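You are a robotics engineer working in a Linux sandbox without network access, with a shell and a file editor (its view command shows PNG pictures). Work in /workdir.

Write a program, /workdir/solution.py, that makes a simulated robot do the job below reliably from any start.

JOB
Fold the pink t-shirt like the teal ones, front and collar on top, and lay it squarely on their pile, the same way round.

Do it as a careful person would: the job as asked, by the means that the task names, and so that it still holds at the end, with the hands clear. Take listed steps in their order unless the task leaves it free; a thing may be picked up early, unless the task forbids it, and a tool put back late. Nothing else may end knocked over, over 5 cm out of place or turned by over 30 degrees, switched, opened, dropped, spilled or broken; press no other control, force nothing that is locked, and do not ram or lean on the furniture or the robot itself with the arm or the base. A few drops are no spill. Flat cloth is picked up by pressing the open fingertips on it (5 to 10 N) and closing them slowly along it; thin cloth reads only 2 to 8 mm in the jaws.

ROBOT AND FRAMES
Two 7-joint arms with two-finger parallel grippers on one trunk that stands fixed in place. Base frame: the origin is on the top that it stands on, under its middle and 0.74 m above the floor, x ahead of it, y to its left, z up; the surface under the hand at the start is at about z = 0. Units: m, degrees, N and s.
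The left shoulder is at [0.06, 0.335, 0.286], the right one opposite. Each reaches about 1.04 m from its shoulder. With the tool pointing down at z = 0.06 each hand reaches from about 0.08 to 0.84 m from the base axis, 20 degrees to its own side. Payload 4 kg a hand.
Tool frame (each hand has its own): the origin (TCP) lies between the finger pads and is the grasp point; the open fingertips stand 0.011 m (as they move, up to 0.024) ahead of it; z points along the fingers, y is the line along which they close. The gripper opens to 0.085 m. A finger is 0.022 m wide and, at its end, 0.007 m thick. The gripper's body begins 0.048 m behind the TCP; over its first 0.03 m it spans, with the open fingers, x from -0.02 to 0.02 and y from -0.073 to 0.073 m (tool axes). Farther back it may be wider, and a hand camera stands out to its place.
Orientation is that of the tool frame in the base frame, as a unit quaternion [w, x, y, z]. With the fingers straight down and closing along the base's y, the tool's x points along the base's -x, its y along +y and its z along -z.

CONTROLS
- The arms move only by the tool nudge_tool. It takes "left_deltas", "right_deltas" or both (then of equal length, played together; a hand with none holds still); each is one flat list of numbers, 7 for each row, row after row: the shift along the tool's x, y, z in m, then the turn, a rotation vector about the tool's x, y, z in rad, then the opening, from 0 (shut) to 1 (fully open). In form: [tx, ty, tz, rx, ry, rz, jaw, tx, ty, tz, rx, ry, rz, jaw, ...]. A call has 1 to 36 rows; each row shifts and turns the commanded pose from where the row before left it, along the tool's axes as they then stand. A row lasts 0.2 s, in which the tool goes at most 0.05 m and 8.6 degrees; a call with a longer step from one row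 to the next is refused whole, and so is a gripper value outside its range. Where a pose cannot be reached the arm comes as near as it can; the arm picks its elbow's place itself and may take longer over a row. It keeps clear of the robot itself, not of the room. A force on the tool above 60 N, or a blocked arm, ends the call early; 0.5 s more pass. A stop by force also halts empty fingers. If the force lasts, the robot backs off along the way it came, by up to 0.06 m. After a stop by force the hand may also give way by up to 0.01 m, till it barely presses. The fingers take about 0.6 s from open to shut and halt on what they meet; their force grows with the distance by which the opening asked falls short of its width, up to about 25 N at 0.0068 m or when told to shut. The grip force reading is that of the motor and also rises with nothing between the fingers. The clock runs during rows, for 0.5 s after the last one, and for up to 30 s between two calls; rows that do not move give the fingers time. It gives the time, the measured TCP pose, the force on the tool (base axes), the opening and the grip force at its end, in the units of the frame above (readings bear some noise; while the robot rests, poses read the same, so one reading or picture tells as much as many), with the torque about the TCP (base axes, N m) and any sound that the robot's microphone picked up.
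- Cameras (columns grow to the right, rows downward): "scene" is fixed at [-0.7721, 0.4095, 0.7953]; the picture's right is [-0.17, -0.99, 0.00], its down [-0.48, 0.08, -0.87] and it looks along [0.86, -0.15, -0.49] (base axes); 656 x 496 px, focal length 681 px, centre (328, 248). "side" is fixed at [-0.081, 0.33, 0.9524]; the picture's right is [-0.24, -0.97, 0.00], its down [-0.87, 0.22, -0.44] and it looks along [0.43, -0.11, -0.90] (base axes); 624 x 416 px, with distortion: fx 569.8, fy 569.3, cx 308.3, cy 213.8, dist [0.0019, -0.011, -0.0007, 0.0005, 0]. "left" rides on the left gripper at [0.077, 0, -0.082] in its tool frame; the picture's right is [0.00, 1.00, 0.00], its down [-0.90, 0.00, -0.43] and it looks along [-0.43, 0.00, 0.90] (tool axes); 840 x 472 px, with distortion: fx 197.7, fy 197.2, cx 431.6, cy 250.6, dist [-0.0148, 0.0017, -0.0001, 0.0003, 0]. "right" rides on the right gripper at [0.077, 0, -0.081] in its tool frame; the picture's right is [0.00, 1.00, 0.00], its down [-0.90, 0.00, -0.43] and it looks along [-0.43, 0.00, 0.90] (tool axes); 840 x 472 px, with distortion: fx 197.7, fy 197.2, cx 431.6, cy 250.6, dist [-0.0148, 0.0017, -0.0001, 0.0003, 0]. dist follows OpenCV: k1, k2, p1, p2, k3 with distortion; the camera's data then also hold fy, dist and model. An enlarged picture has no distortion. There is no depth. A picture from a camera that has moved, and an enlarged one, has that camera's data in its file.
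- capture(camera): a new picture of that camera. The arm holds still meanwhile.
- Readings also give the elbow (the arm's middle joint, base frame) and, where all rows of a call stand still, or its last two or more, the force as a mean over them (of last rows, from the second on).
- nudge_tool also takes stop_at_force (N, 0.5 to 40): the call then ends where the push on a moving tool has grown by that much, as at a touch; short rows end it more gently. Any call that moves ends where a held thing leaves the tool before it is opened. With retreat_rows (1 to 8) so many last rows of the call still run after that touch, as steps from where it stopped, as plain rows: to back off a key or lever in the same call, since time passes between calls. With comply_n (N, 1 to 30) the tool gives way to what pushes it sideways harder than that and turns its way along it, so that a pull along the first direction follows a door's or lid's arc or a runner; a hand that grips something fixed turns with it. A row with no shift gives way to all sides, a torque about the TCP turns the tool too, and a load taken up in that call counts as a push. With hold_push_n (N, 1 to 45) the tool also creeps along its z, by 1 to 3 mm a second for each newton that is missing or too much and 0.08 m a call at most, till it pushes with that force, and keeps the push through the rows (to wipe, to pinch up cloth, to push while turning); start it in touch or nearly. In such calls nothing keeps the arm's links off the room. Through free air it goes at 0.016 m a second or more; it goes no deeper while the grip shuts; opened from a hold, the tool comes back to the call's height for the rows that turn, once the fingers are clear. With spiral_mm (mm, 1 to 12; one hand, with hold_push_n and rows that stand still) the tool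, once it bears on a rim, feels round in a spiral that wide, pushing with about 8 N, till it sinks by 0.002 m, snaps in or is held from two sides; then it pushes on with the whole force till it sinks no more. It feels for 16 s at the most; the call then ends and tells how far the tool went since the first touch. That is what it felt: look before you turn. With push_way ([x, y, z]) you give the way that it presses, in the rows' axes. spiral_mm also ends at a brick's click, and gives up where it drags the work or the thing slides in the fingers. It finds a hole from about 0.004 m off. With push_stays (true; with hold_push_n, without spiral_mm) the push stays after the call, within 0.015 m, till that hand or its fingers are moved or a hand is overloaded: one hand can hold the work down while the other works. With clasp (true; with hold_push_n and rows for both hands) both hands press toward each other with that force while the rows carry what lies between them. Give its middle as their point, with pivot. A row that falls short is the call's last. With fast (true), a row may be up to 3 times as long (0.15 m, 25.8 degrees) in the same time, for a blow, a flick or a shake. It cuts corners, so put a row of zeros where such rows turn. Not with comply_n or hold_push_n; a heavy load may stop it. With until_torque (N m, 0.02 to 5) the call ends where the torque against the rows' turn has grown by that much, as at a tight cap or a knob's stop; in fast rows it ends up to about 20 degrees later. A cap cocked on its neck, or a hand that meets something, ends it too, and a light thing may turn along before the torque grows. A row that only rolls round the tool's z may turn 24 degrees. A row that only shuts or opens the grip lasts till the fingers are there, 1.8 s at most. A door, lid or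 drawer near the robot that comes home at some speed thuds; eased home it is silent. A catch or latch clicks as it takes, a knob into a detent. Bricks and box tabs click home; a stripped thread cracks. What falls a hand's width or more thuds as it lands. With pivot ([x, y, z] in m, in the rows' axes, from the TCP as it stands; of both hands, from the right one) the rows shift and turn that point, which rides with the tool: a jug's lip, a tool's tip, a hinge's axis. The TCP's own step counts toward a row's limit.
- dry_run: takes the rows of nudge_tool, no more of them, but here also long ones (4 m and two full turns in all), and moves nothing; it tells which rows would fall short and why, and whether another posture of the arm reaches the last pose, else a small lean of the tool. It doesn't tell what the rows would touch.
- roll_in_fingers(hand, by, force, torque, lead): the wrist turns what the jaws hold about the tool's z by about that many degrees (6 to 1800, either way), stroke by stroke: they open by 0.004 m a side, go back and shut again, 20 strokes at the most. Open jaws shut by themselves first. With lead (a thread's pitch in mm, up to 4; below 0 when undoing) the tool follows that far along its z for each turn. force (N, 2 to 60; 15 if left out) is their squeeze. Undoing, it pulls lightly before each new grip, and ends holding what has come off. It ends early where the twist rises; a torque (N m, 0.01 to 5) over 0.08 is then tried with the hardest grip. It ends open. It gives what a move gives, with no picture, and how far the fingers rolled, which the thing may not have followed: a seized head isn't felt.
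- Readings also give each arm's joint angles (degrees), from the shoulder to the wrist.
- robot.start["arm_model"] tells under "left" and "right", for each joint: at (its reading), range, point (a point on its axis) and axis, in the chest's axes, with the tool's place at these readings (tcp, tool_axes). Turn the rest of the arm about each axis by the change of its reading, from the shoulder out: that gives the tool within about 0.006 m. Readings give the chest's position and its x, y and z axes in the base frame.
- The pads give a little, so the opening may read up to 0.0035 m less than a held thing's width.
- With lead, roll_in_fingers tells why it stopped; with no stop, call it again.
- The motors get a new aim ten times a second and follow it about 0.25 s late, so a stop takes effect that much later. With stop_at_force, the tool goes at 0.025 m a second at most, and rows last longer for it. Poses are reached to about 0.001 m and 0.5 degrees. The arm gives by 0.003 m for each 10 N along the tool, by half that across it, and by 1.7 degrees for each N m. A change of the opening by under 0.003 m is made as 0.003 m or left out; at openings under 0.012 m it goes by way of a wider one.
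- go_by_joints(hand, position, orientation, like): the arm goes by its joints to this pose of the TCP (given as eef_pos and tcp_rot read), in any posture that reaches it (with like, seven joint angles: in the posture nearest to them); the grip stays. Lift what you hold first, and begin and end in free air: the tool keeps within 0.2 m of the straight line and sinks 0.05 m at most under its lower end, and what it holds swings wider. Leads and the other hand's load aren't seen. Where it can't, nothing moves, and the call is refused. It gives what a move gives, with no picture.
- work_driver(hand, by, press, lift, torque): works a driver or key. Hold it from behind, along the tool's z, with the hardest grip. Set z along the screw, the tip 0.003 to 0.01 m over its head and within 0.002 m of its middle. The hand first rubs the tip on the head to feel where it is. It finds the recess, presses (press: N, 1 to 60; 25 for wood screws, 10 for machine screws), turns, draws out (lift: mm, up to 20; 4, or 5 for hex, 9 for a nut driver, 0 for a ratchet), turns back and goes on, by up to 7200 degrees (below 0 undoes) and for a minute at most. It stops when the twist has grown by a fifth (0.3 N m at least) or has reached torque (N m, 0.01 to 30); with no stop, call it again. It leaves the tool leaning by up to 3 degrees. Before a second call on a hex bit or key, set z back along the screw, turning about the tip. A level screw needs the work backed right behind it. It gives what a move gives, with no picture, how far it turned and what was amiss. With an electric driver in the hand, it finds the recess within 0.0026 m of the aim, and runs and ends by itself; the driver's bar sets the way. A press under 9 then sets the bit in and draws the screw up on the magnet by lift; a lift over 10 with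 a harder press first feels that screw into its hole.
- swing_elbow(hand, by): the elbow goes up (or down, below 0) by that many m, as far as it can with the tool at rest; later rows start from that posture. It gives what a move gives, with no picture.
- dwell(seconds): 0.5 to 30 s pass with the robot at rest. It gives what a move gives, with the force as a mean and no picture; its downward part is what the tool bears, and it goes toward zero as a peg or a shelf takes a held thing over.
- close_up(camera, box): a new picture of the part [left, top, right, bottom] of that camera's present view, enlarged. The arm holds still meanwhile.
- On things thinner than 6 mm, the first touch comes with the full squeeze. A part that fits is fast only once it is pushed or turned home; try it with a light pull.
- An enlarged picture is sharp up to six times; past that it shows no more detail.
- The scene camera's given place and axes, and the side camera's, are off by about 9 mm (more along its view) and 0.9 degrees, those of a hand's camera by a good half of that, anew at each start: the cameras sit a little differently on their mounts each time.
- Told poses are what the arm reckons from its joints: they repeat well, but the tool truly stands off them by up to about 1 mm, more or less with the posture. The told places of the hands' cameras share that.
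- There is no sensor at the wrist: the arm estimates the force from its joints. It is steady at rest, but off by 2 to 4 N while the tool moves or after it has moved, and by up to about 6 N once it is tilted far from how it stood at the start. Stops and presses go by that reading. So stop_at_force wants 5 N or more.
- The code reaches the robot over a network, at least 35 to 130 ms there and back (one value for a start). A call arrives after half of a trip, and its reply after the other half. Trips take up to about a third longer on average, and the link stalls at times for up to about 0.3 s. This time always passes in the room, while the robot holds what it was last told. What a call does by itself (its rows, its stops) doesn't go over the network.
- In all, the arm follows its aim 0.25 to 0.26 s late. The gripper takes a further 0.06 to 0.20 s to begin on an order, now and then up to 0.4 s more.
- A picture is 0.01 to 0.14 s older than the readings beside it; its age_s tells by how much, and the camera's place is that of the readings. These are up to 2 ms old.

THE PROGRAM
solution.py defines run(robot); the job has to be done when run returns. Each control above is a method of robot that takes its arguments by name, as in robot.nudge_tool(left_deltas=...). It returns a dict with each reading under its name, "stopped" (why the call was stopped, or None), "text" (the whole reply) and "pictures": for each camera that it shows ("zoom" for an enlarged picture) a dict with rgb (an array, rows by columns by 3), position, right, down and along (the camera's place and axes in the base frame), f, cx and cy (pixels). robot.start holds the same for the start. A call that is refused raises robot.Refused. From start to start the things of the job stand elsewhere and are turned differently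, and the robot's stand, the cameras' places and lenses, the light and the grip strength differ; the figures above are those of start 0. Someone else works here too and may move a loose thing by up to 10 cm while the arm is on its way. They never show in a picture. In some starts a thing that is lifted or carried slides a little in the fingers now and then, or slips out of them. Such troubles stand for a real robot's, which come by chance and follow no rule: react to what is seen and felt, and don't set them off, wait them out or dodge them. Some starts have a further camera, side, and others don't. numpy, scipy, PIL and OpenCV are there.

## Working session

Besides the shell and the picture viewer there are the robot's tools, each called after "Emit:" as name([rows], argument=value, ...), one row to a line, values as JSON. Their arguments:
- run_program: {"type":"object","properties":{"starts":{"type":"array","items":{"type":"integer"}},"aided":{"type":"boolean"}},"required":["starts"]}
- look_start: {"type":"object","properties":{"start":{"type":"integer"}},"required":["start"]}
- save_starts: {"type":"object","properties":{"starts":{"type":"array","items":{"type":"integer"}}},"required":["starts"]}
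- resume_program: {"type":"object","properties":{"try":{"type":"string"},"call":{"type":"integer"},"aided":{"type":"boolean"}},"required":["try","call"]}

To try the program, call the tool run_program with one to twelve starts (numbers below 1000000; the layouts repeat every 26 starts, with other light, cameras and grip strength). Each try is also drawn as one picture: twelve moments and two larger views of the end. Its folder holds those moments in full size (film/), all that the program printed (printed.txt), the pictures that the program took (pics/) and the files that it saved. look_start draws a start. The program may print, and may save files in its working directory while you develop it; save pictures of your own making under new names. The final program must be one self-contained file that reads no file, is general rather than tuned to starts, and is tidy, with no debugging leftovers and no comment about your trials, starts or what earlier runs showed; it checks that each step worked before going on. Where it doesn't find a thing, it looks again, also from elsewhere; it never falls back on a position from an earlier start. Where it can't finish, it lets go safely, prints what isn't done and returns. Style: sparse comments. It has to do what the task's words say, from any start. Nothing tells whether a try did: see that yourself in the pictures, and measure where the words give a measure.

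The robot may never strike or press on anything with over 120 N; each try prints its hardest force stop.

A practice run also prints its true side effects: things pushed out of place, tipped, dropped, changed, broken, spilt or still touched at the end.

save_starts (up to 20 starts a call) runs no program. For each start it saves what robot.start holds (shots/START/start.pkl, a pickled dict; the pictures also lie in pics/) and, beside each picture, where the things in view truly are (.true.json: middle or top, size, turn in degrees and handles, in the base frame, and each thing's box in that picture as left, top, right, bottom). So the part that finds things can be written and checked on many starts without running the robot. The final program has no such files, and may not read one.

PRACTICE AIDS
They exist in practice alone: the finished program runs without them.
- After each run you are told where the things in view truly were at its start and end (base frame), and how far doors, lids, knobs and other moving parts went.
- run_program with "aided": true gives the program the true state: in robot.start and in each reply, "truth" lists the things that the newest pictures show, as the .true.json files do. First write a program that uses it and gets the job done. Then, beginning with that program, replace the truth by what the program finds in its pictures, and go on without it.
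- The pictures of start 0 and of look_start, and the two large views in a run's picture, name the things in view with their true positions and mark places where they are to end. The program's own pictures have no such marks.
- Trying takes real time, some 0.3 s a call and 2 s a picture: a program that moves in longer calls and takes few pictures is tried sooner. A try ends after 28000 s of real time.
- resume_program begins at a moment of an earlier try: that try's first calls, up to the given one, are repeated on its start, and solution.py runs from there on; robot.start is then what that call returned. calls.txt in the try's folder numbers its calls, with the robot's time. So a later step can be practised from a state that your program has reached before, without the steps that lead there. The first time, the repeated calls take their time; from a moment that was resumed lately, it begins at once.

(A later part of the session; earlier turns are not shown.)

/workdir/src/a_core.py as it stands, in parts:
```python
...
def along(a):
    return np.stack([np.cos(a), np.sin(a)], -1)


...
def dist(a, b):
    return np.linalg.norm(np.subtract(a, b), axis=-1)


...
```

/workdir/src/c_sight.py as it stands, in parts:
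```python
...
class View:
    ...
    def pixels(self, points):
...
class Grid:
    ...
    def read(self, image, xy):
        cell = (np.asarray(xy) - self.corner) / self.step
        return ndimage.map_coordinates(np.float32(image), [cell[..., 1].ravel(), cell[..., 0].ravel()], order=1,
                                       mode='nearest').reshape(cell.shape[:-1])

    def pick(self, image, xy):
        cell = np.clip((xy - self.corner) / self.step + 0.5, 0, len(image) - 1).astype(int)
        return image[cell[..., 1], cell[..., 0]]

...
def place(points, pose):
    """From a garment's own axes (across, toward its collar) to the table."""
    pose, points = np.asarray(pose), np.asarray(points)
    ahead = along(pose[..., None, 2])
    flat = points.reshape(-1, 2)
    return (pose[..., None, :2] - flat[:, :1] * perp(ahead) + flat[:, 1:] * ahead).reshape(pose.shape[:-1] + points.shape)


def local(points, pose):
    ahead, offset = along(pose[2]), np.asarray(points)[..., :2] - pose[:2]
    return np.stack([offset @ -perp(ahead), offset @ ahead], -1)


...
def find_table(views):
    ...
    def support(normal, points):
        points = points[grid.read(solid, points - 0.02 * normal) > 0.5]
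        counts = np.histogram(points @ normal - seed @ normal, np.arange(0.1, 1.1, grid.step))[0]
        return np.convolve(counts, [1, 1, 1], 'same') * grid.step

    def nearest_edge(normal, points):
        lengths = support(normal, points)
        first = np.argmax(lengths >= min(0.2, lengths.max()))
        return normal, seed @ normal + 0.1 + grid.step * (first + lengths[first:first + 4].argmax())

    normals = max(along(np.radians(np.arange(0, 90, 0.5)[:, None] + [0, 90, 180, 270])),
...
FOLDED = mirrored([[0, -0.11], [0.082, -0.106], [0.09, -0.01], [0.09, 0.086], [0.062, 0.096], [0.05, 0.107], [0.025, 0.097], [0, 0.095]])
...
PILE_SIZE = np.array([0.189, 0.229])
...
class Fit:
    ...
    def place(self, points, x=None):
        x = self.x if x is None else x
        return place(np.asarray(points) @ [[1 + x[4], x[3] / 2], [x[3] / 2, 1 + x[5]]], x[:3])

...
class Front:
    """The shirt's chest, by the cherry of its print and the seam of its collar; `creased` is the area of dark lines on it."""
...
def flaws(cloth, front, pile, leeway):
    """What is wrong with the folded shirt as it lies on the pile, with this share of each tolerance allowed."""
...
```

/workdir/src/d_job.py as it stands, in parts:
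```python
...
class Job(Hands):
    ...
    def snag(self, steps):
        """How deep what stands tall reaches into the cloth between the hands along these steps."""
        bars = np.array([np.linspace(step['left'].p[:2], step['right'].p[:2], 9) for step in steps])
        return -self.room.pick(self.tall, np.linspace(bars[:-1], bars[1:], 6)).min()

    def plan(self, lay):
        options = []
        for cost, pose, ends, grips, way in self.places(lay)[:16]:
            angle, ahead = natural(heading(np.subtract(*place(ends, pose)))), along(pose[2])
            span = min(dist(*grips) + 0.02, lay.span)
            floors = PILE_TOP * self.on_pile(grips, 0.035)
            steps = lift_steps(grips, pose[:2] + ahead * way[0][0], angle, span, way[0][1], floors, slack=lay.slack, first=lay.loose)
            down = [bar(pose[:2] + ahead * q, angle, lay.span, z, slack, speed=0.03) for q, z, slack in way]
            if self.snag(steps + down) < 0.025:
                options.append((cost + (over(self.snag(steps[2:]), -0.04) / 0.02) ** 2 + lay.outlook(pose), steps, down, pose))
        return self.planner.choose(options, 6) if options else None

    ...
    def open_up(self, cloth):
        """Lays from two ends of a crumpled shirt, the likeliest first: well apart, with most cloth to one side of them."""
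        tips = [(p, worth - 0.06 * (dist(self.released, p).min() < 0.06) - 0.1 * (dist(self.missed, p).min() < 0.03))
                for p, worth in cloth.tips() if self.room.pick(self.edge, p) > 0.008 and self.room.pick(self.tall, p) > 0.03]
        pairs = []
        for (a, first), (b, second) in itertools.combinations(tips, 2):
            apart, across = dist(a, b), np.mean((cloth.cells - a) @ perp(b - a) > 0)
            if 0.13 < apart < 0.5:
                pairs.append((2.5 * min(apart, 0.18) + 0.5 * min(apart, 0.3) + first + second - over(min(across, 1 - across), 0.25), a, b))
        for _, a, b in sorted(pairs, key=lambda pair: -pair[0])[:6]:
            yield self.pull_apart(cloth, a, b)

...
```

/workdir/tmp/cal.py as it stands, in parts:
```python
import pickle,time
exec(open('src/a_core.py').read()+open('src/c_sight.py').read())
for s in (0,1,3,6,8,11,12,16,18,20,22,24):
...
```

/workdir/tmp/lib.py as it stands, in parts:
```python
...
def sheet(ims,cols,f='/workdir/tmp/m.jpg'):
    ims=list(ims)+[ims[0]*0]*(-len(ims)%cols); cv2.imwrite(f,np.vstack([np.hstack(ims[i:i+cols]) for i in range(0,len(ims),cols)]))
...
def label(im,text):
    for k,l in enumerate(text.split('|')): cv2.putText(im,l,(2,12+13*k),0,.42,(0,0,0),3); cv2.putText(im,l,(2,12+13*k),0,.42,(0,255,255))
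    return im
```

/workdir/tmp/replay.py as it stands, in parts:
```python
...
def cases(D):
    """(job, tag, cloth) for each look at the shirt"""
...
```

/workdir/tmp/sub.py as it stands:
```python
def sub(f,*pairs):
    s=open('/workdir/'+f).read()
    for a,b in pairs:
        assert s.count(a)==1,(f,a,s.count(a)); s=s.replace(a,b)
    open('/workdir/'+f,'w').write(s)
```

```bash
cd /workdir; python3 - <<'EOF'
exec(open('/workdir/tmp/sub.py').read())
sub('src/c_sight.py',
("""        lengths = support(normal, points)
        first =""","""        lengths = support(normal, points)
        if lengths.max() < 0.08:
            return normal, (grid.xy[solid] @ normal).max()
        first ="""))
sub('src/d_job.py',
("            if self.snag(steps + down) < 0.025:", "            if self.snag(steps + down) < 0.025 and self.room.pick(self.free, place(ends, pose)).min() > 0.015:"),
("""        tips = [(p, worth - 0.06 * (dist(self.released, p).min() < 0.06) - 0.1 * (dist(self.missed, p).min() < 0.03))
                for p, worth in cloth.tips() if self.room.pick(self.edge, p) > 0.008 and self.room.pick(self.tall, p) > 0.03]
""","""        tips = [(p, worth) for p, worth in cloth.tips() if self.room.pick(self.edge, p) > 0.008 and self.room.pick(self.tall, p) > 0.03]
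        inner = cloth.cells[np.minimum(cloth.grid.pick(cloth.footing, cloth.cells), self.room.pick(self.tall, cloth.cells) - 0.07) > 0.01]
        tips += [(inner[np.argmax(inner @ way)], -0.3) for way in along(np.arange(8) * np.pi / 4) if len(inner)]
        tips = [(p, worth - 0.06 * (dist(self.released, p).min() < 0.06) - 0.1 * (dist(self.missed, p).min() < 0.03)) for p, worth in tips]
"""),
("key=lambda pair: -pair[0])[:6]:","key=lambda pair: -pair[0])[:24]:"))
EOF
cat > tmp/fin3.py <<'EOF'
# fin3.py RUN : every state on the pile, from the program's own pictures
import sys; argv=sys.argv; sys.argv=['x']
exec(open('/workdir/tmp/replay.py').read())
ims=[]
for D in sorted(glob.glob(f'/workdir/runs/{argv[1]}_start*')):
    if len(argv)>2 and D.split('start')[-1] not in argv[2:]: continue
    n=0
    for job,tag,c in cases(D):
        n+=1
        if not c.floor: continue
        l=np.dstack(np.meshgrid(np.linspace(-0.16,0.16,400),np.linspace(0.16,-0.16,400))); xy=place(l,job.pile)
        v=min(c.views,key=lambda v:dist(v.eye[:2],job.pile[:2])); u,w=v.pixels(np.dstack([xy,xy[...,0]*0+0.06])); im=cv2.remap(v.rgb[...,::-1].copy(),u,w,1)
        cv2.polylines(im,[np.int32((FOLDED*[1,-1]+0.16)*1250)],True,(0,255,255)); ims.append(label(im,D.split('start')[1]+f' after {n-1} lays'))
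        fr=Front(c); cells=local(c.cells,job.pile); worst=next(t for t in np.arange(0,9,0.02) if not flaws(c,fr,job.pile,t))
        print(D[-3:],tag,n-1,'lays; size',np.ptp(cells,axis=0).round(3),'edges',(np.r_[cells.min(0),cells.max(0)]-np.r_[-PILE_SIZE/2,PILE_SIZE/2]).round(3),'worst share',round(worst,2),flaws(c,fr,job.pile,worst-0.021),flush=True)
sheet(ims,4)
EOF
python3 tmp/fin3.py 019 208 209 210 211 212 213 214 215 216 218 219
```

```text
208 237_zoom 16 lays; size [0.184 0.231] edges [ 0.003 -0.005 -0.002 -0.003] worst share 0.52 ['its collar is not in the middle of the collar end']
209 088_zoom 4 lays; size [0.19 0.23] edges [0.005 0.006 0.006 0.007] worst share 0.56 ['it is not square', 'its collar is not in the middle of the collar end']
210 086_zoom 4 lays; size [0.19 0.23] edges [ 0.001 -0.004  0.002 -0.002] worst share 0.86 ['it is not square']
210 195_zoom 11 lays; size [0.188 0.22 ] edges [-0.003  0.002 -0.004 -0.006] worst share 0.62 ['it is not square']
211 119_zoom 6 lays; size [0.173 0.234] edges [ 0.012 -0.006 -0.004 -0.001] worst share 0.72 ['it is not square']
212 088_zoom 4 lays; size [0.194 0.228] edges [-0.001  0.002  0.003  0.002] worst share 0.52 ['its collar is not in the middle of the collar end']
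213 087_zoom 4 lays; size [0.194 0.224] edges [ 0.001 -0.005  0.006 -0.01 ] worst share 0.56 ['it is not square']
214 090_zoom 4 lays; size [0.19  0.239] edges [-0.002 -0.002 -0.001  0.008] worst share 0.68 ['it is not square']
215 086_zoom 4 lays; size [0.198 0.229] edges [ 0.    -0.002  0.009 -0.003] worst share 0.66 ['it is not square']
216 091_zoom 4 lays; size [0.193 0.228] edges [-0.006  0.001 -0.002  0.   ] worst share 0.56 ['it is not square']
218 115_zoom 6 lays; size [0.187 0.225] edges [ 0.005  0.002  0.003 -0.003] worst share 0.66 ['it is not square']
219 085_zoom 4 lays; size [0.188 0.224] edges [-0.001  0.005 -0.002  0.   ] worst share 0.54 ['it is not square']
```

View /workdir/tmp/m.jpg

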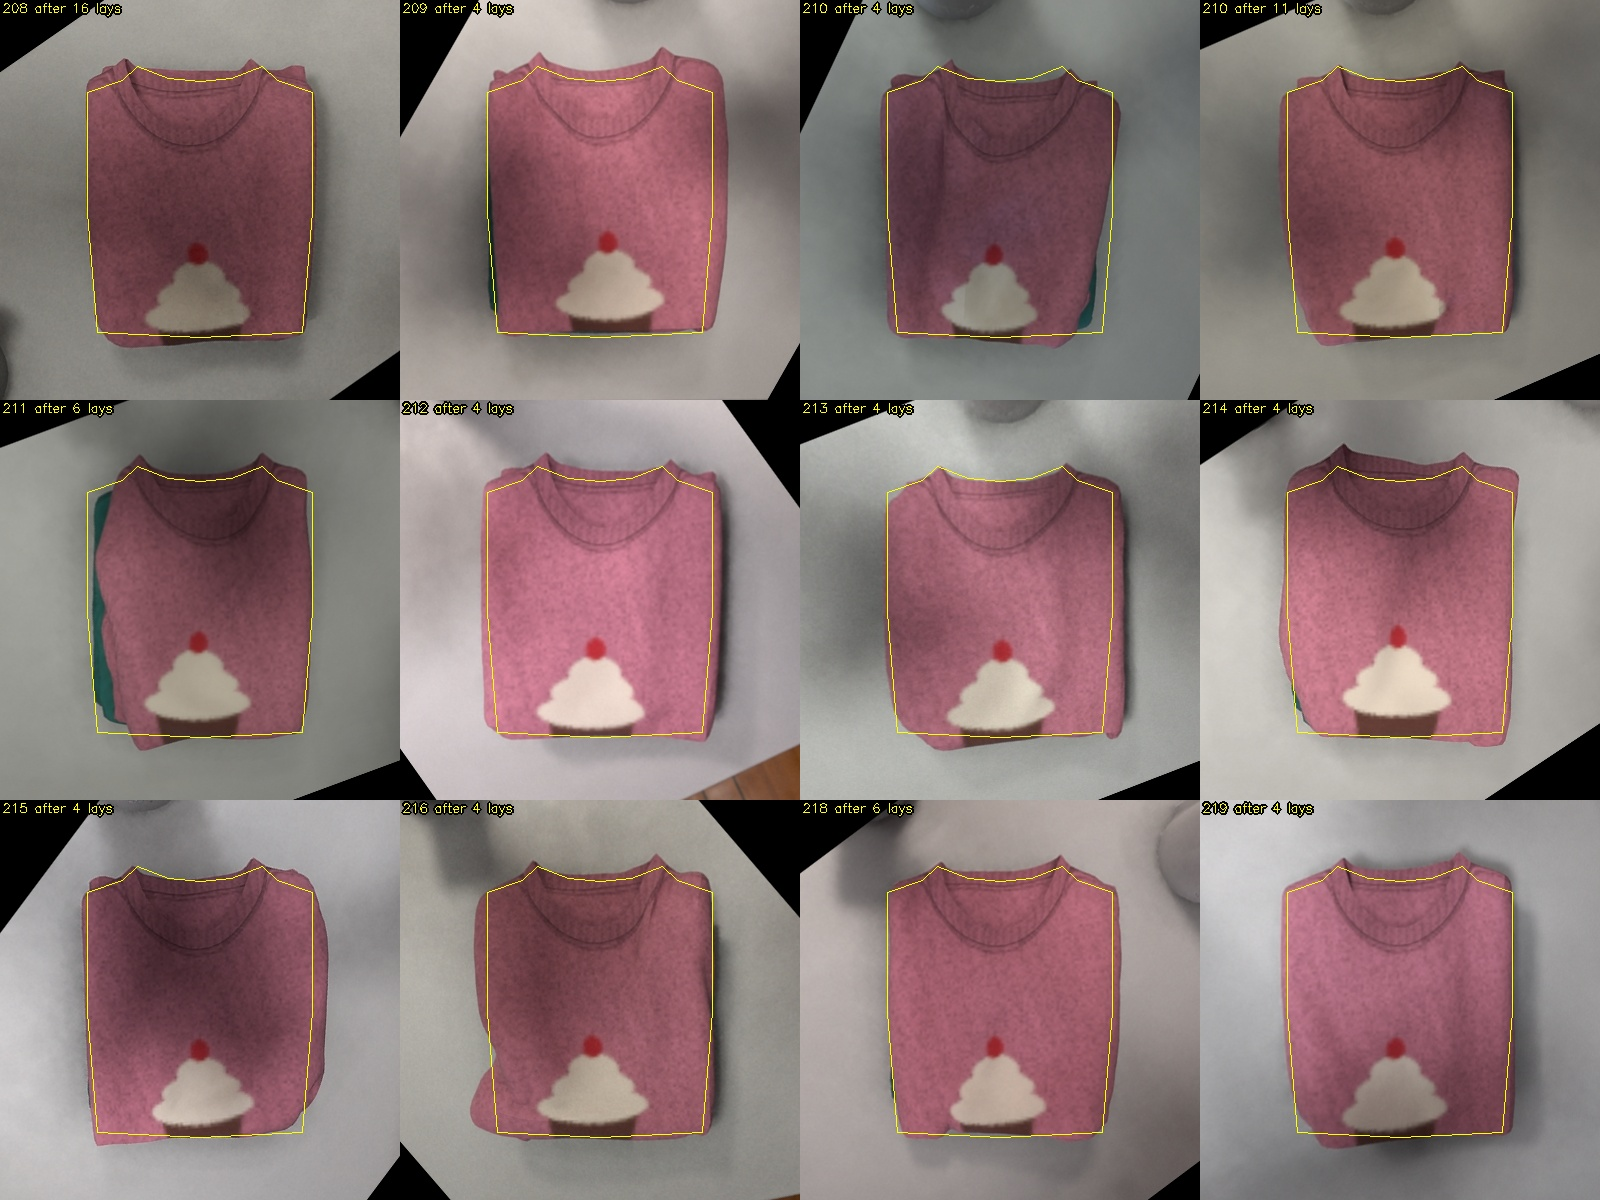

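```bash
cd /workdir; ls; wc -l src/*.py; cat mock/all.sh; ls runs | tail -15
```

```text
__pycache__
base.py
final.py
kin.py
layouts.py
mock
p1.py
p2.py
p3.py
pics
runs
shots
solution.py
src
start0
tmp
x_exp.py
x_look.py
  404 src/a_core.py
  121 src/b_moves.py
  485 src/c_sight.py
  411 src/d_job.py
   10 src/e_run.py
 1431 total
export OMP_NUM_THREADS=1
python3 /workdir/mock/sim.py 0 2 4 6 8 10 12 14 16 18 20 22 24 > /workdir/tmp/a.txt 2>&1 &
python3 /workdir/mock/sim.py 1 3 5 7 9 11 13 15 17 19 21 23 25 > /workdir/tmp/b.txt 2>&1; wait
cat /workdir/tmp/a.txt /workdir/tmp/b.txt | grep -v '^done' | cut -c1-260
018_start197
018_start200
018_start203
019_start208
019_start209
019_start210
019_start211
019_start212
019_start213
019_start214
019_start215
019_start216
019_start217
019_start218
019_start219
```

```bash
cd /workdir; cat src/a_core.py
```

```text
"""Fold the pink t-shirt like the teal ones and lay it on their pile."""
import heapq
import itertools
from collections import namedtuple

import cv2
import numpy as np
from scipy import ndimage, optimize
from scipy.spatial.transform import Rotation

HANDS = ('left', 'right')
UP = np.array([0.0, 0.0, 1.0])
JAW = 0.085
PAD = 0.022  # from the TCP to the ends of the shut fingers


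def rot(axis, angle):
    angle = np.asarray(angle, float)
    i, j = (axis + 1) % 3, (axis + 2) % 3
    m = np.zeros(angle.shape + (3, 3))
    m[..., axis, axis] = 1
    m[..., i, i] = m[..., j, j] = np.cos(angle)
    m[..., j, i] = np.sin(angle)
    m[..., i, j] = -np.sin(angle)
    return m


def facing(yaw, tilt=0.0, side=0.0):
    """Fingers down, camera toward yaw; tilt swings the fingers toward the camera, side across it."""
    return rot(2, yaw) @ rot(1, -np.asarray(tilt)) @ rot(0, np.pi + np.asarray(side))


def rotvec(m):
    return Rotation.from_matrix(m).as_rotvec()


def turned(v):
    return Rotation.from_rotvec(v).as_matrix()


def wrap(a):
    return (a + np.pi) % (2 * np.pi) - np.pi


def unit(v):
    return v / (np.linalg.norm(v, axis=-1, keepdims=True) + 1e-12)


def heading(v):
    return np.arctan2(v[..., 1], v[..., 0])


def along(a):
    return np.stack([np.cos(a), np.sin(a)], -1)


def perp(v):
    return np.stack([-v[..., 1], v[..., 0]], -1)


def dist(a, b):
    return np.linalg.norm(np.subtract(a, b), axis=-1)


def at(xy, z):
    return np.array([xy[0], xy[1], z], float)


def over(x, limit):
    return np.maximum(x - limit, 0)


# ---------------------------------------------------------------- arms

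TOOL_BALLS = np.array([[0, 0, -0.22, 0.048], [0, 0, -0.14, 0.046], [0.05, 0.024, -0.163, 0.03], [0.05, -0.024, -0.163, 0.03],
                       [0, 0.024, -0.072, 0.039], [0, -0.024, -0.072, 0.039], [0.077, 0, -0.092, 0.024], [0, 0, -0.012, 0.026]])
RADII = np.r_[[0.066] * 3, [0.06] * 3, TOOL_BALLS[:, 3]]
POST = np.array([[0.01, 0, 0.05, 0.065]] + [[-0.06, 0, z, 0.03] for z in np.arange(0.1, 1.0, 0.05)])


class Arm:
    """Angles are swing, shoulder, upper arm roll, elbow, forearm roll, wrist and hand roll."""

    def __init__(self, model, chest):
        pts, side = np.array(model['point']) + chest, np.sign(model['axis'][0][2])
        self.shoulder = at(pts[0], pts[1, 2])
        self.upper, self.fore = dist(pts[3], pts[1]), dist(pts[5], pts[3])
        self.hand = dist(np.array(model['tcp']) + chest, pts[5])
        self.signs = np.array([side, 1, -side, 1, -side, 1, -side])
        self.limit = np.array(model['range'])[:, 1]
        self.column = np.array([[*self.shoulder[:2], z, 0.052] for z in np.arange(0.03, 0.3, 0.05)])

    def solve(self, p, r):
        """The angles for a tool pose, with the elbow straight up."""
        w = p - self.hand * r[..., 2] - self.shoulder
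        reach = np.linalg.norm(w, axis=-1)
        bend = np.arccos(np.clip((reach ** 2 - self.upper ** 2 - self.fore ** 2) / (2 * self.upper * self.fore), -1, 1))
        lean = (np.arctan2(np.hypot(w[..., 0], w[..., 1]), w[..., 2])
                - np.arctan2(self.fore * np.sin(bend), self.upper + self.fore * np.cos(bend)))
        swing = heading(w)
        m = rot(1, -lean - bend) @ rot(2, -swing) @ r * [-1, -1, 1]
        roll = wrap(2 * np.arctan2(m[..., 1, 2], m[..., 0, 2])) / 2
        m = rot(2, -roll) @ m
        wrist = np.arctan2(m[..., 0, 2], m[..., 2, 2])
        return np.stack([swing, lean, 0 * lean, bend, roll, wrist, np.arctan2(m[..., 1, 0], m[..., 1, 1])], -1)

    def links(self, q):
        upper = rot(2, q[..., 0]) @ rot(1, q[..., 1])
        fore = upper @ rot(2, q[..., 2]) @ rot(1, q[..., 3])
        r = fore @ rot(2, q[..., 4]) @ rot(1, q[..., 5]) @ rot(2, q[..., 6]) * [-1, -1, 1]
        elbow = self.shoulder + self.upper * upper[..., 2]
        wrist = elbow + self.fore * fore[..., 2]
        return wrist + self.hand * r[..., 2], r, elbow, wrist

    def balls(self, q):
        p, r, elbow, wrist = self.links(q)
        arm = [a + (b - a) * k / 3 for a, b in ((self.shoulder, elbow), (elbow, wrist)) for k in (1, 2, 3)]
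        return np.concatenate([np.stack(arm, -2), p[..., None, :] + TOOL_BALLS[:, :3] @ np.swapaxes(r, -1, -2)], -2)

    def strain(self, q, roll=1.0):
        """Above 1 near the joints' ends and the singular postures."""
        d = np.degrees(np.abs(q))
        room = self.limit - d
        return ((over(14, room[..., [0, 6]]) / 5) ** 2).sum(-1) + (over(7, room[..., 3]) / 2.5) ** 2 \
            + (over(10, room[..., 5]) / 4) ** 2 + (over(32, d[..., 3]) / 8) ** 2 + (over(roll * d[..., 4], 35) / 25) ** 2 \
            + (over(d[..., 6], 110) / 120) ** 2

    def drift(self, path, q):
        """The angles that the least joint motion gives along a path of poses."""
        angles = []
        for goal, turn in path:
            for _ in range(2):
                r, p, axes, points = np.eye(3), self.shoulder, [], []
                for axis, angle, length in zip((2, 1, 2, 1, 2, 1, 2), q, (0, 0, self.upper, 0, self.fore, 0, self.hand)):
                    axes.append(r[:, axis])
                    points.append(p)
                    r = r @ rot(axis, angle)
                    p = p + length * r[:, 2]
                jacobian = np.c_[np.cross(axes, p - points), axes].T
                error = np.r_[goal - p, np.cross((r * [-1, -1, 1]).T, turn.T).sum(0) / 2]
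                q = q + jacobian.T @ np.linalg.solve(jacobian @ jacobian.T + 1e-4 * np.eye(6), error)
            angles.append(q)
        return np.array(angles)

    def stops(self, start, goal):
        """The start, the goal and postures to pass through on the way."""
        raised = [self.solve(p + z * UP, r) for p, r, _, _ in map(self.links, (start, goal)) for z in (0.1, 0.22)]
        parked = [np.array([swing, lean, 0, bend, 0, min(np.pi - lean - bend, 1.8), (start[6] + goal[6]) / 2])
                  for swing in (start[0], (start[0] + goal[0]) / 2, goal[0], 0, 0.5 * np.sign(self.shoulder[1]))
                  for lean, bend in ((0.05, 1.45), (0.45, 1.1), (0.7, 0.7))]
        return np.array([start, goal] + [q for q in raised + parked if self.strain(q) < 4])


def gap(a, ra, b, rb):
    d = (a * a).sum(-1)[..., :, None] + (b * b).sum(-1)[..., None, :] - 2 * a @ np.swapaxes(b, -1, -2)
    return (np.sqrt(np.maximum(d, 0)) - ra[:, None] - rb).min((-1, -2))


def crowding(clearance):
    return (over(0.03, clearance) / 0.014) ** 2


def lines(start, poses, pace=None, swing=0.145):
    """Straight lines through the poses, the hands in step."""
    rows, last = {h: [] for h in poses}, dict(start)
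    for goals in zip(*poses.values()):
        goals = dict(zip(poses, goals))
        turn = {h: rotvec(last[h][1].T @ g['r']) for h, g in goals.items()}
        n = int(np.ceil(max(max(dist(g['p'], last[h][0]) / (pace or g['speed']), np.linalg.norm(turn[h]) / swing, 0.5)
                            for h, g in goals.items())))
        for h, g in goals.items():
            p, r = last[h]
            rows[h] += [(p + (g['p'] - p) * i / n, r @ turned(turn[h] * i / n)) for i in range(1, n + 1)]
            last[h] = g['p'], g['r']
    return rows


# A place for the fingertips. The jaws close along `jaws`, give or take `slack` degrees.
# A `level` above 0 keeps both tips at one height and tells how much an upright hand is worth.
Way = namedtuple('Way', 'p jaws slack level speed', defaults=(0, 0.04))
Plan = namedtuple('Plan', 'cost worst poses lift down end')


class Planner:
    def __init__(self, start):
        self.arm = {h: Arm(start['arm_model'][h], np.array(start['chest position'])) for h in HANDS}
        self.fixed = np.vstack([POST] + [a.column for a in self.arm.values()])
        self.shun = {h: np.vstack([POST, self.arm[h].column, self.arm[other].column + [0, 0, 0.04, 0.02]])
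                     for h, other in zip(HANDS, HANDS[::-1])}
        self.walls = []

    def clearance(self, hand, balls, floor=-0.005):
        """How far the arm stays from the robot's stand, the walls and a level floor."""
        shun = self.shun[hand]
        return np.min([gap(balls[..., 3:, :], RADII[3:], shun[:, :3], shun[:, 3]) + 0.005, (balls[..., :-1, 2] - RADII[:-1]).min(-1) - floor]
                      + [(offset - balls[..., :2] @ normal - RADII).min(-1) - 0.01 for normal, offset in self.walls], 0)

    def hindrance(self, hand, q, roll=1.0):
        balls = self.arm[hand].balls(q)
        return self.arm[hand].strain(q, roll) + crowding(self.clearance(hand, balls)), balls

    def route(self, stops, here=(0, 0), barred=()):
        """The cheapest clear way to the goals, one arm at a time and straight in its joints, as pairs of stops."""
        still = [self.arm[h].balls(q) for h, q in zip(HANDS, stops)]
        need = min(0.02, gap(still[0][:2], RADII, still[1][:2], RADII).min(),
                   *(self.clearance(h, balls[:2]).min() for h, balls in zip(HANDS, still))) - 0.005
        share, queue, done = np.linspace(0, 1, 17)[:, None, None], [(0, 0, [here])], set()
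        while queue:
            _, cost, path = heapq.heappop(queue)
            here = path[-1]
            if here == (1, 1):
                return path[1:]
            if here in done:
                continue
            done.add(here)
            for n, h in enumerate(HANDS):
                change = stops[n] - stops[n][here[n]]
                balls = self.arm[h].balls(stops[n][here[n]] + share * change)
                clear = np.minimum(self.clearance(h, balls), gap(balls, RADII, still[1 - n][here[1 - n]], RADII)).min(0)
                tips = balls[:, :, -1]
                sink = np.minimum(np.minimum(tips[0, :, 2], tips[-1, :, 2]), 0.16) - tips[:, :, 2].min(0)
                stray = dist(tips, tips[0] + share * (tips[-1] - tips[0])).max(0)
                extra = 1 + 0.3 * np.abs(change).max(1) + 2 * crowding(clear - 0.02)
                for k in np.flatnonzero((clear > need) & (sink < 0.015) & (stray < 0.17)):
                    there = (here[0], k) if n else (k, here[1])
                    if there not in done and (here, there) not in barred:
                        heapq.heappush(queue, (cost + extra[k] + sum(i != 1 for i in there), cost + extra[k], path + [there]))
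        return None

    def choices(self, hand, way, most=70):
        offs = np.radians(np.arange(-way.slack, way.slack + 1, 15))
        twist = np.r_[offs, offs + np.pi]
        yaws = way.jaws + np.pi / 2 + twist
        tilts = np.radians([0, -10, 10, -20, 20, -30, 30, -40, 40, -50, 50][:9 if way.level else 11])
        sides = np.radians([0] if way.level else [0, -15, 15, -30, 30, -45, 45])
        k, tilt, side = (g.ravel() for g in np.meshgrid(np.arange(len(yaws)), tilts, sides))
        r = facing(yaws[k], tilt, side)
        p = way.p - PAD * r[..., 2] + np.outer(0.011 * np.abs(np.sin(tilt)) * bool(way.level), UP)
        q = self.arm[hand].solve(p, r)
        cost, balls = self.hindrance(hand, q)
        hard = cost.copy()
        cost = cost + (tilt / 0.6) ** 2 * (way.level or 0.25) + (side / 0.6) ** 2 * 0.4
        cost = cost + (over(0.22, dist(balls[:, 5, :2], self.arm[hand].shoulder[:2])) / 0.06) ** 2
        cost = cost + 0.3 * (wrap(2 * twist[k]) / 2) ** 2 / np.radians(max(way.slack, 15)) ** 2
        rank = np.zeros(len(k))
        for i in range(len(yaws)):
            rank[k == i] = cost[k == i].argsort().argsort()
        keep = np.lexsort((cost, rank + 100 * (hard > 12)))[:most]
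        return dict(p=p[keep], r=r[keep], q=q[keep], cost=cost[keep], hard=hard[keep], balls=balls[keep], twist=twist[k][keep])

    def plan(self, ways, now=None):
        """Best tool orientations for a list of both hands' ways: total cost, worst hindrance, poses by hand."""
        steps = [[self.choices(h, way[h]) for h in HANDS] for way in ways]
        total, back, pairs = None, [], []
        for k, (a, b) in enumerate(steps):
            pair = crowding(gap(a['balls'][:, None], RADII, b['balls'][None], RADII))
            pairs.append(pair)
            here = pair + a['cost'][:, None] + b['cost']
            if k == 0:
                if now:
                    first = [self.change(now[h], c) for h, c in zip(HANDS, steps[0])]
                    here = here + first[0].T + first[1]
                total = here
                continue
            ta, tb = (self.change(u, v) for u, v in zip(steps[k - 1], steps[k]))
            part = total[:, None, :] + ta[:, :, None]
            ia, part = part.argmin(0), part.min(0)
            part = part[:, :, None] + tb[None]
            back.append((ia, part.argmin(1)))
            total = part.min(1) + here
        i, j = np.unravel_index(total.argmin(), total.shape)
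        picks = [(i, j)]
        for ia, ib in back[::-1]:
            j = ib[i, j]
            i = ia[i, j]
            picks.insert(0, (i, j))
        worst = max(pair[i, j] + max(a['hard'][i], b['hard'][j]) for pair, (a, b), (i, j) in zip(pairs, steps, picks))
        poses = {h: [dict({key: s[n][key][ij[n]] for key in ('p', 'r', 'q', 'twist')}, speed=way[h].speed)
                     for s, ij, way in zip(steps, picks, ways)] for n, h in enumerate(HANDS)}
        return total.min(), worst, poses

    def rehearse(self, poses):
        """The worst hindrance on the lines between the poses, with the elbows where they would drift."""
        rows = lines({h: (poses[h][0]['p'], poses[h][0]['r']) for h in HANDS}, poses, pace=0.06, swing=0.25)
        cost, balls = 0, []
        for h in HANDS:
            c, b = self.hindrance(h, self.arm[h].drift(rows[h], poses[h][0]['q']), roll=0.3)
            cost = cost + c
            balls.append(b)
        return (cost + crowding(gap(balls[0], RADII, balls[1], RADII))).max()

    def choose(self, options, rehearsals=4):
        """The best Plan for several options, each a cost, the steps up, the steps down and the end pose."""
        plans = []
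        for extra, lift, down, end in options:
            cost, worst, poses = self.plan(lift + down)
            plans.append(Plan(cost + extra, worst, poses, lift, down, end))
        plans.sort(key=lambda plan: plan.cost)
        for k, plan in enumerate(plans[:rehearsals]):
            if k and plan.cost > min(p.cost for p in plans[:k]):
                break
            worst = self.rehearse(plan.poses)
            plans[k] = plan._replace(cost=plan.cost + over(worst, plan.worst), worst=max(worst, plan.worst))
        return min(plans[:max(rehearsals, 1)], key=lambda plan: plan.cost)

    def respan(self, plan, change):
        """The plan's poses on the way down, with the hands farther apart by `change`."""
        out = unit(plan.down[0]['left'].p - plan.down[0]['right'].p) * change / 2
        shift, count = {'left': out, 'right': -out}, len(plan.lift)
        if change > -0.04:
            return {h: [dict(pose, p=pose['p'] + shift[h]) for pose in plan.poses[h][count:]] for h in HANDS}
        steps = [{h: way._replace(p=way.p + shift[h]) for h, way in step.items()} for step in plan.down]
        return self.plan(steps, {h: plan.poses[h][count - 1] for h in HANDS})[2]

    @staticmethod
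    def change(u, v):
        dq = np.atleast_2d(u['q'])[:, None] - v['q']
        dq[..., 6] += dq[..., 4] * np.cos(v['q'][:, 5])
        cost = (dq ** 2) @ [0.5, 0.5, 0, 0.5, 0.5, 1.0, 0.4] + 100.0 * (np.abs(dq[..., 6]) > 2.6) + 100.0 * (np.abs(dq[..., 4]) > 1.7)
        ru = u['r'].reshape(-1, 3, 3)
        cost = cost + 2.0 * ((ru[:, None, :, 2] - v['r'][:, :, 2]) ** 2).sum(-1)
        return cost + 5.0 * wrap(np.atleast_1d(u['twist'])[:, None] - v['twist']) ** 2


class Robot:
    def __init__(self, robot):
        self.link, self.state = robot, robot.start
        self.planner = Planner(robot.start)
        self.arm = self.planner.arm
        self.jaw = {h: min(1.0, robot.start[h + '_opening'] / JAW) for h in HANDS}

    def pose(self, hand):
        w, x, y, z = self.state[hand + '_tcp_rot']
        return np.array(self.state[hand + '_eef_pos']), Rotation.from_quat([x, y, z, w]).as_matrix()

    def tip(self, hand):
        p, r = self.pose(hand)
        return p + PAD * r[:, 2]

    def posture(self, hand):
        return np.radians(self.state[hand + '_joint angles']) * self.arm[hand].signs

    def holds(self, hand, least=0.0009):
        return self.jaw[hand] == 0 and self.state[hand + '_opening'] > least

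    def holding(self):
        return all(self.holds(h) for h in HANDS)

    def play(self, rows, **options):
        """rows: for each hand a list of (position, rotation, opening). Returns why it stopped, if it did."""
        for first in range(0, len(next(iter(rows.values()))), 36):
            args = {}
            for hand, path in rows.items():
                p, r = self.pose(hand)
                flat = []
                for p1, r1, jaw in path[first:first + 36]:
                    longest = 0.14 if options.get('fast') else 0.0495
                    shift, turn = r.T @ (p1 - p), rotvec(r.T @ r1)
                    shift *= min(1, longest / (np.linalg.norm(shift) + 1e-12))
                    turn *= min(1, 3 * longest / (np.linalg.norm(turn) + 1e-12))
                    flat += [*shift, *turn, min(max(jaw, 0), 1)]
                    p, r = p + r @ shift, r @ turned(turn)
                args[hand + '_deltas'] = [float(v) for v in flat]
                self.jaw[hand] = flat[-1]
            self.state = self.link.nudge_tool(**args, **options)
            if self.state['stopped']:
                return self.state['stopped']
            if not options and max(dist(self.pose(h)[0], path[:first + 36][-1][0]) for h, path in rows.items()) > 0.025:
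                return 'the hand fell short'
        return None

    def rows(self, poses, jaw=None):
        rows = lines({h: self.pose(h) for h in poses}, poses)
        return {h: [(p, r, (jaw or {}).get(h, self.jaw[h])) for p, r in rows[h]] for h in rows}

    def follow(self, poses, jaw=None, **options):
        return self.play(self.rows(poses, jaw), **options)

    def shift(self, moves, speed=0.04, jaw=None, **options):
        return self.follow({h: [dict(p=self.pose(h)[0] + d, r=self.pose(h)[1], speed=speed)] for h, d in moves.items()}, jaw, **options)

    def stops(self, goal):
        return [self.arm[h].stops(self.posture(h), goal[h]) for h in HANDS]

    def travel(self, goal):
        """Empty hands through free air to the arm angles in goal. Tells whether they got there."""
        stops, here, barred = self.stops(goal), (0, 0), set()
        while here != (1, 1):
            route = self.planner.route(stops, here, barred)
            if route is None or len(barred) > 10:
                return False
            n = int(route[0][0] == here[0])
            arm, q = self.arm[HANDS[n]], stops[n][route[0][n]]
            p, r, _, _ = arm.links(q)
            try:
                self.state = self.link.go_by_joints(hand=HANDS[n], position=p.tolist(), like=np.degrees(q * arm.signs).tolist(),
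                                                    orientation=np.roll(Rotation.from_matrix(r).as_quat(), 1).tolist())
            except self.link.Refused:
                barred.add((here, route[0]))
                continue
            if self.state['stopped']:
                return False
            here = route[0]
        return True
```

```bash
cd /workdir; cat src/b_moves.py
```

```text
# ---------------------------------------------------------------- handling cloth

def part(poses, first, last=None):
    return {h: p[first:last] for h, p in poses.items()}


def bar(centre, angle, span, z, slack=30, **how):
    """Both hands on a level line; the angle runs from the right hand to the left."""
    return {h: Way(at(centre + s * along(angle) * span / 2, z), angle + np.pi / 2, slack, **how) for h, s in zip(HANDS, (1, -1))}


def natural(angle):
    return wrap(angle - np.pi / 2) + np.pi / 2


def lift_steps(grips, centre, angle, span, height, floors=(0, 0), rise=0.12, slack=45, first=0, level=1):
    """From a pinch at the grips (left, right) up to hanging at centre."""
    c0, a0, s0 = np.mean(grips, 0), natural(heading(grips[0] - grips[1])), dist(*grips)
    steps = [bar(c0, a0, s0, 0, first, level=level), bar(c0, a0, s0, rise + max(floors), min(slack, 30))]
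    for way, floor in zip(steps[0].values(), floors):
        way.p[2] = floor
    count = max(2, int(np.ceil(abs(angle - a0) / 0.8)))
    for t in np.arange(1, count + 1) / count:
        steps.append(bar(c0 + (centre - c0) * t ** 1.3, a0 + (angle - a0) * t, s0 + (span - s0) * t, rise + (height - rise) * t ** 0.5, slack))
    return steps


class Hands(Robot):
    def __init__(self, robot):
        super().__init__(robot)
        self.mount = {}
        for h in HANDS:
            (p, r), cam = self.pose(h), robot.start['pictures'][h]
            self.mount[h] = r.T @ (cam['position'] - p), r.T @ np.array([cam['right'], cam['down'], cam['along']]).T

    def vantage(self, points):
        """Arm angles from which both hand cameras see the points."""
        centre, found = points.mean(0), {}
        for h, side in zip(HANDS, (1, -1)):
            dx, dy, z, yaw, tilt = (g.ravel() for g in np.meshgrid([-0.06, 0.02, 0.1], [0.04, 0.13, 0.22, 0.32], [0.26, 0.34, 0.42, 0.48],
                                                                   np.radians(np.arange(0, 360, 20)), [-0.4, -0.2, 0, 0.2, 0.4]))
            p, r = np.c_[centre[0] + dx, centre[1] + side * dy, z], facing(yaw, tilt)
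            q = self.arm[h].solve(p, r)
            cost, balls = self.planner.hindrance(h, q)
            eye = p + r @ self.mount[h][0]
            ray = (points - eye[:, None]) @ (r @ self.mount[h][1])
            x, y = (ray[..., k] / np.maximum(ray[..., 2], 0.01) for k in (0, 1))
            cost = cost + 40 * (over(np.abs(x), 1.6) + over(-y, 1.15) + over(y, 0.1)).mean(1)
            cost = cost + 2.0 * (dist(eye[:, :2], centre[:2]) / eye[:, 2]) ** 2 + 1.5 * z + 0.05 * ((q - self.posture(h)) ** 2).sum(1)
            keep = np.concatenate([np.flatnonzero(dy == d)[np.argsort(cost[dy == d])[:12]] for d in np.unique(dy)])
            found[h] = q[keep], cost[keep], balls[keep]
        (qa, ca, ba), (qb, cb, bb) = found['left'], found['right']
        total = ca[:, None] + cb + crowding(gap(ba[:, None], RADII, bb[None], RADII) - 0.04)
        i, j = np.unravel_index(total.argmin(), total.shape)
        return {'left': qa[i], 'right': qb[j]}

    def above(self, poses):
        return {h: self.arm[h].solve(poses[h][0]['p'] + 0.1 * UP, poses[h][0]['r']) for h in HANDS}

    def pinch(self, poses, width, thick, inward, least):
        """Presses the open fingertips on the cloth and shuts them. A hand that has caught less than `least` tries again
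        with wider jaws, and farther in if it has caught nothing."""
        offset = dict.fromkeys(HANDS, np.zeros(2))
        for attempt in range(3):
            todo = [h for h in HANDS if not self.holds(h, least[h])]
            if not todo:
                break
            if attempt:
                width += 0.006
                offset.update({h: offset[h] + inward[h] for h in todo if not self.holds(h)})
                self.shift(dict.fromkeys(todo, 0.03 * UP), 0.01, dict.fromkeys(todo, width / JAW))
            goals = {h: [dict(poses[h][0], p=poses[h][0]['p'] + at(offset[h], thick + 0.003), speed=0.03)] for h in todo}
            if self.follow(goals, dict.fromkeys(goals, width / JAW)):
                return False
            for h in goals:
                if self.tip(h)[2] > 0.04:
                    self.shift({h: (0.01 - self.tip(h)[2]) * UP}, 0.003, stop_at_force=6)
            rows = {}
            for h in goals:
                p, r = self.pose(h)
                rows[h] = [(p + 0.0004 * (k % 2) * r[:, 0], r, share * width / JAW) for k, share in enumerate((1, 1, 1, 0.5, 0, 0, 0))]
            self.play(rows, hold_push_n=7)
        return self.holding()

    def carry(self, poses):
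        """Follows the poses for as long as a hand holds the cloth."""
        rows = self.rows(poses)
        while True:
            before = sum(self.holds(h) for h in HANDS)
            if not self.play(rows):
                return True
            if not 0 < sum(self.holds(h) for h in HANDS) < before:
                return False
            here = np.argmin(sum(dist([row[0] for row in rows[h]], self.pose(h)[0]) for h in rows))
            rows = part(rows, min(here + 1, len(rows['left']) - 1))

    def put_back(self, poses):
        """Returns along the poses to just above the first."""
        here = np.argmin(sum(dist([pose['p'] for pose in poses[h]], self.pose(h)[0]) for h in HANDS))
        self.carry({h: poses[h][max(here - 1, 1):0:-1] + [dict(poses[h][0], p=poses[h][0]['p'] + 0.04 * UP)] for h in HANDS})

    def stretch(self, most):
        """Draws the hands apart until the cloth is taut, to `most` at the widest."""
        line = self.tip('left') - self.tip('right')
        out = unit(line * [1, 1, 0])
        room = (most - np.linalg.norm(line)) / 2
        if room > 0.002 and self.holding():
            if self.shift({'left': out * room, 'right': -out * room}, speed=0.004, stop_at_force=6) and self.holding():
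                self.shift({'left': -out * 0.006, 'right': out * 0.006})
        return dist(self.tip('left'), self.tip('right'))

    def let_go(self, slide=np.zeros(3), width=0.04):
        rows = {}
        for h in HANDS:
            p, r = self.pose(h)
            rows[h] = [(p + slide * t + 0.0004 * (k % 2) * UP, r, width / JAW) for k, t in enumerate((0, 0.1, 0.4, 0.7, 1))]
            rows[h] += [(p + slide + z * UP - at(r[:2, 2], 0) * over(z, 0.04) / 2, r, jaw)
                        for z, jaw in ((0.02, width / JAW), (0.05, width / JAW), (0.08, 1), (0.1, 1))]
        self.play(rows)
```

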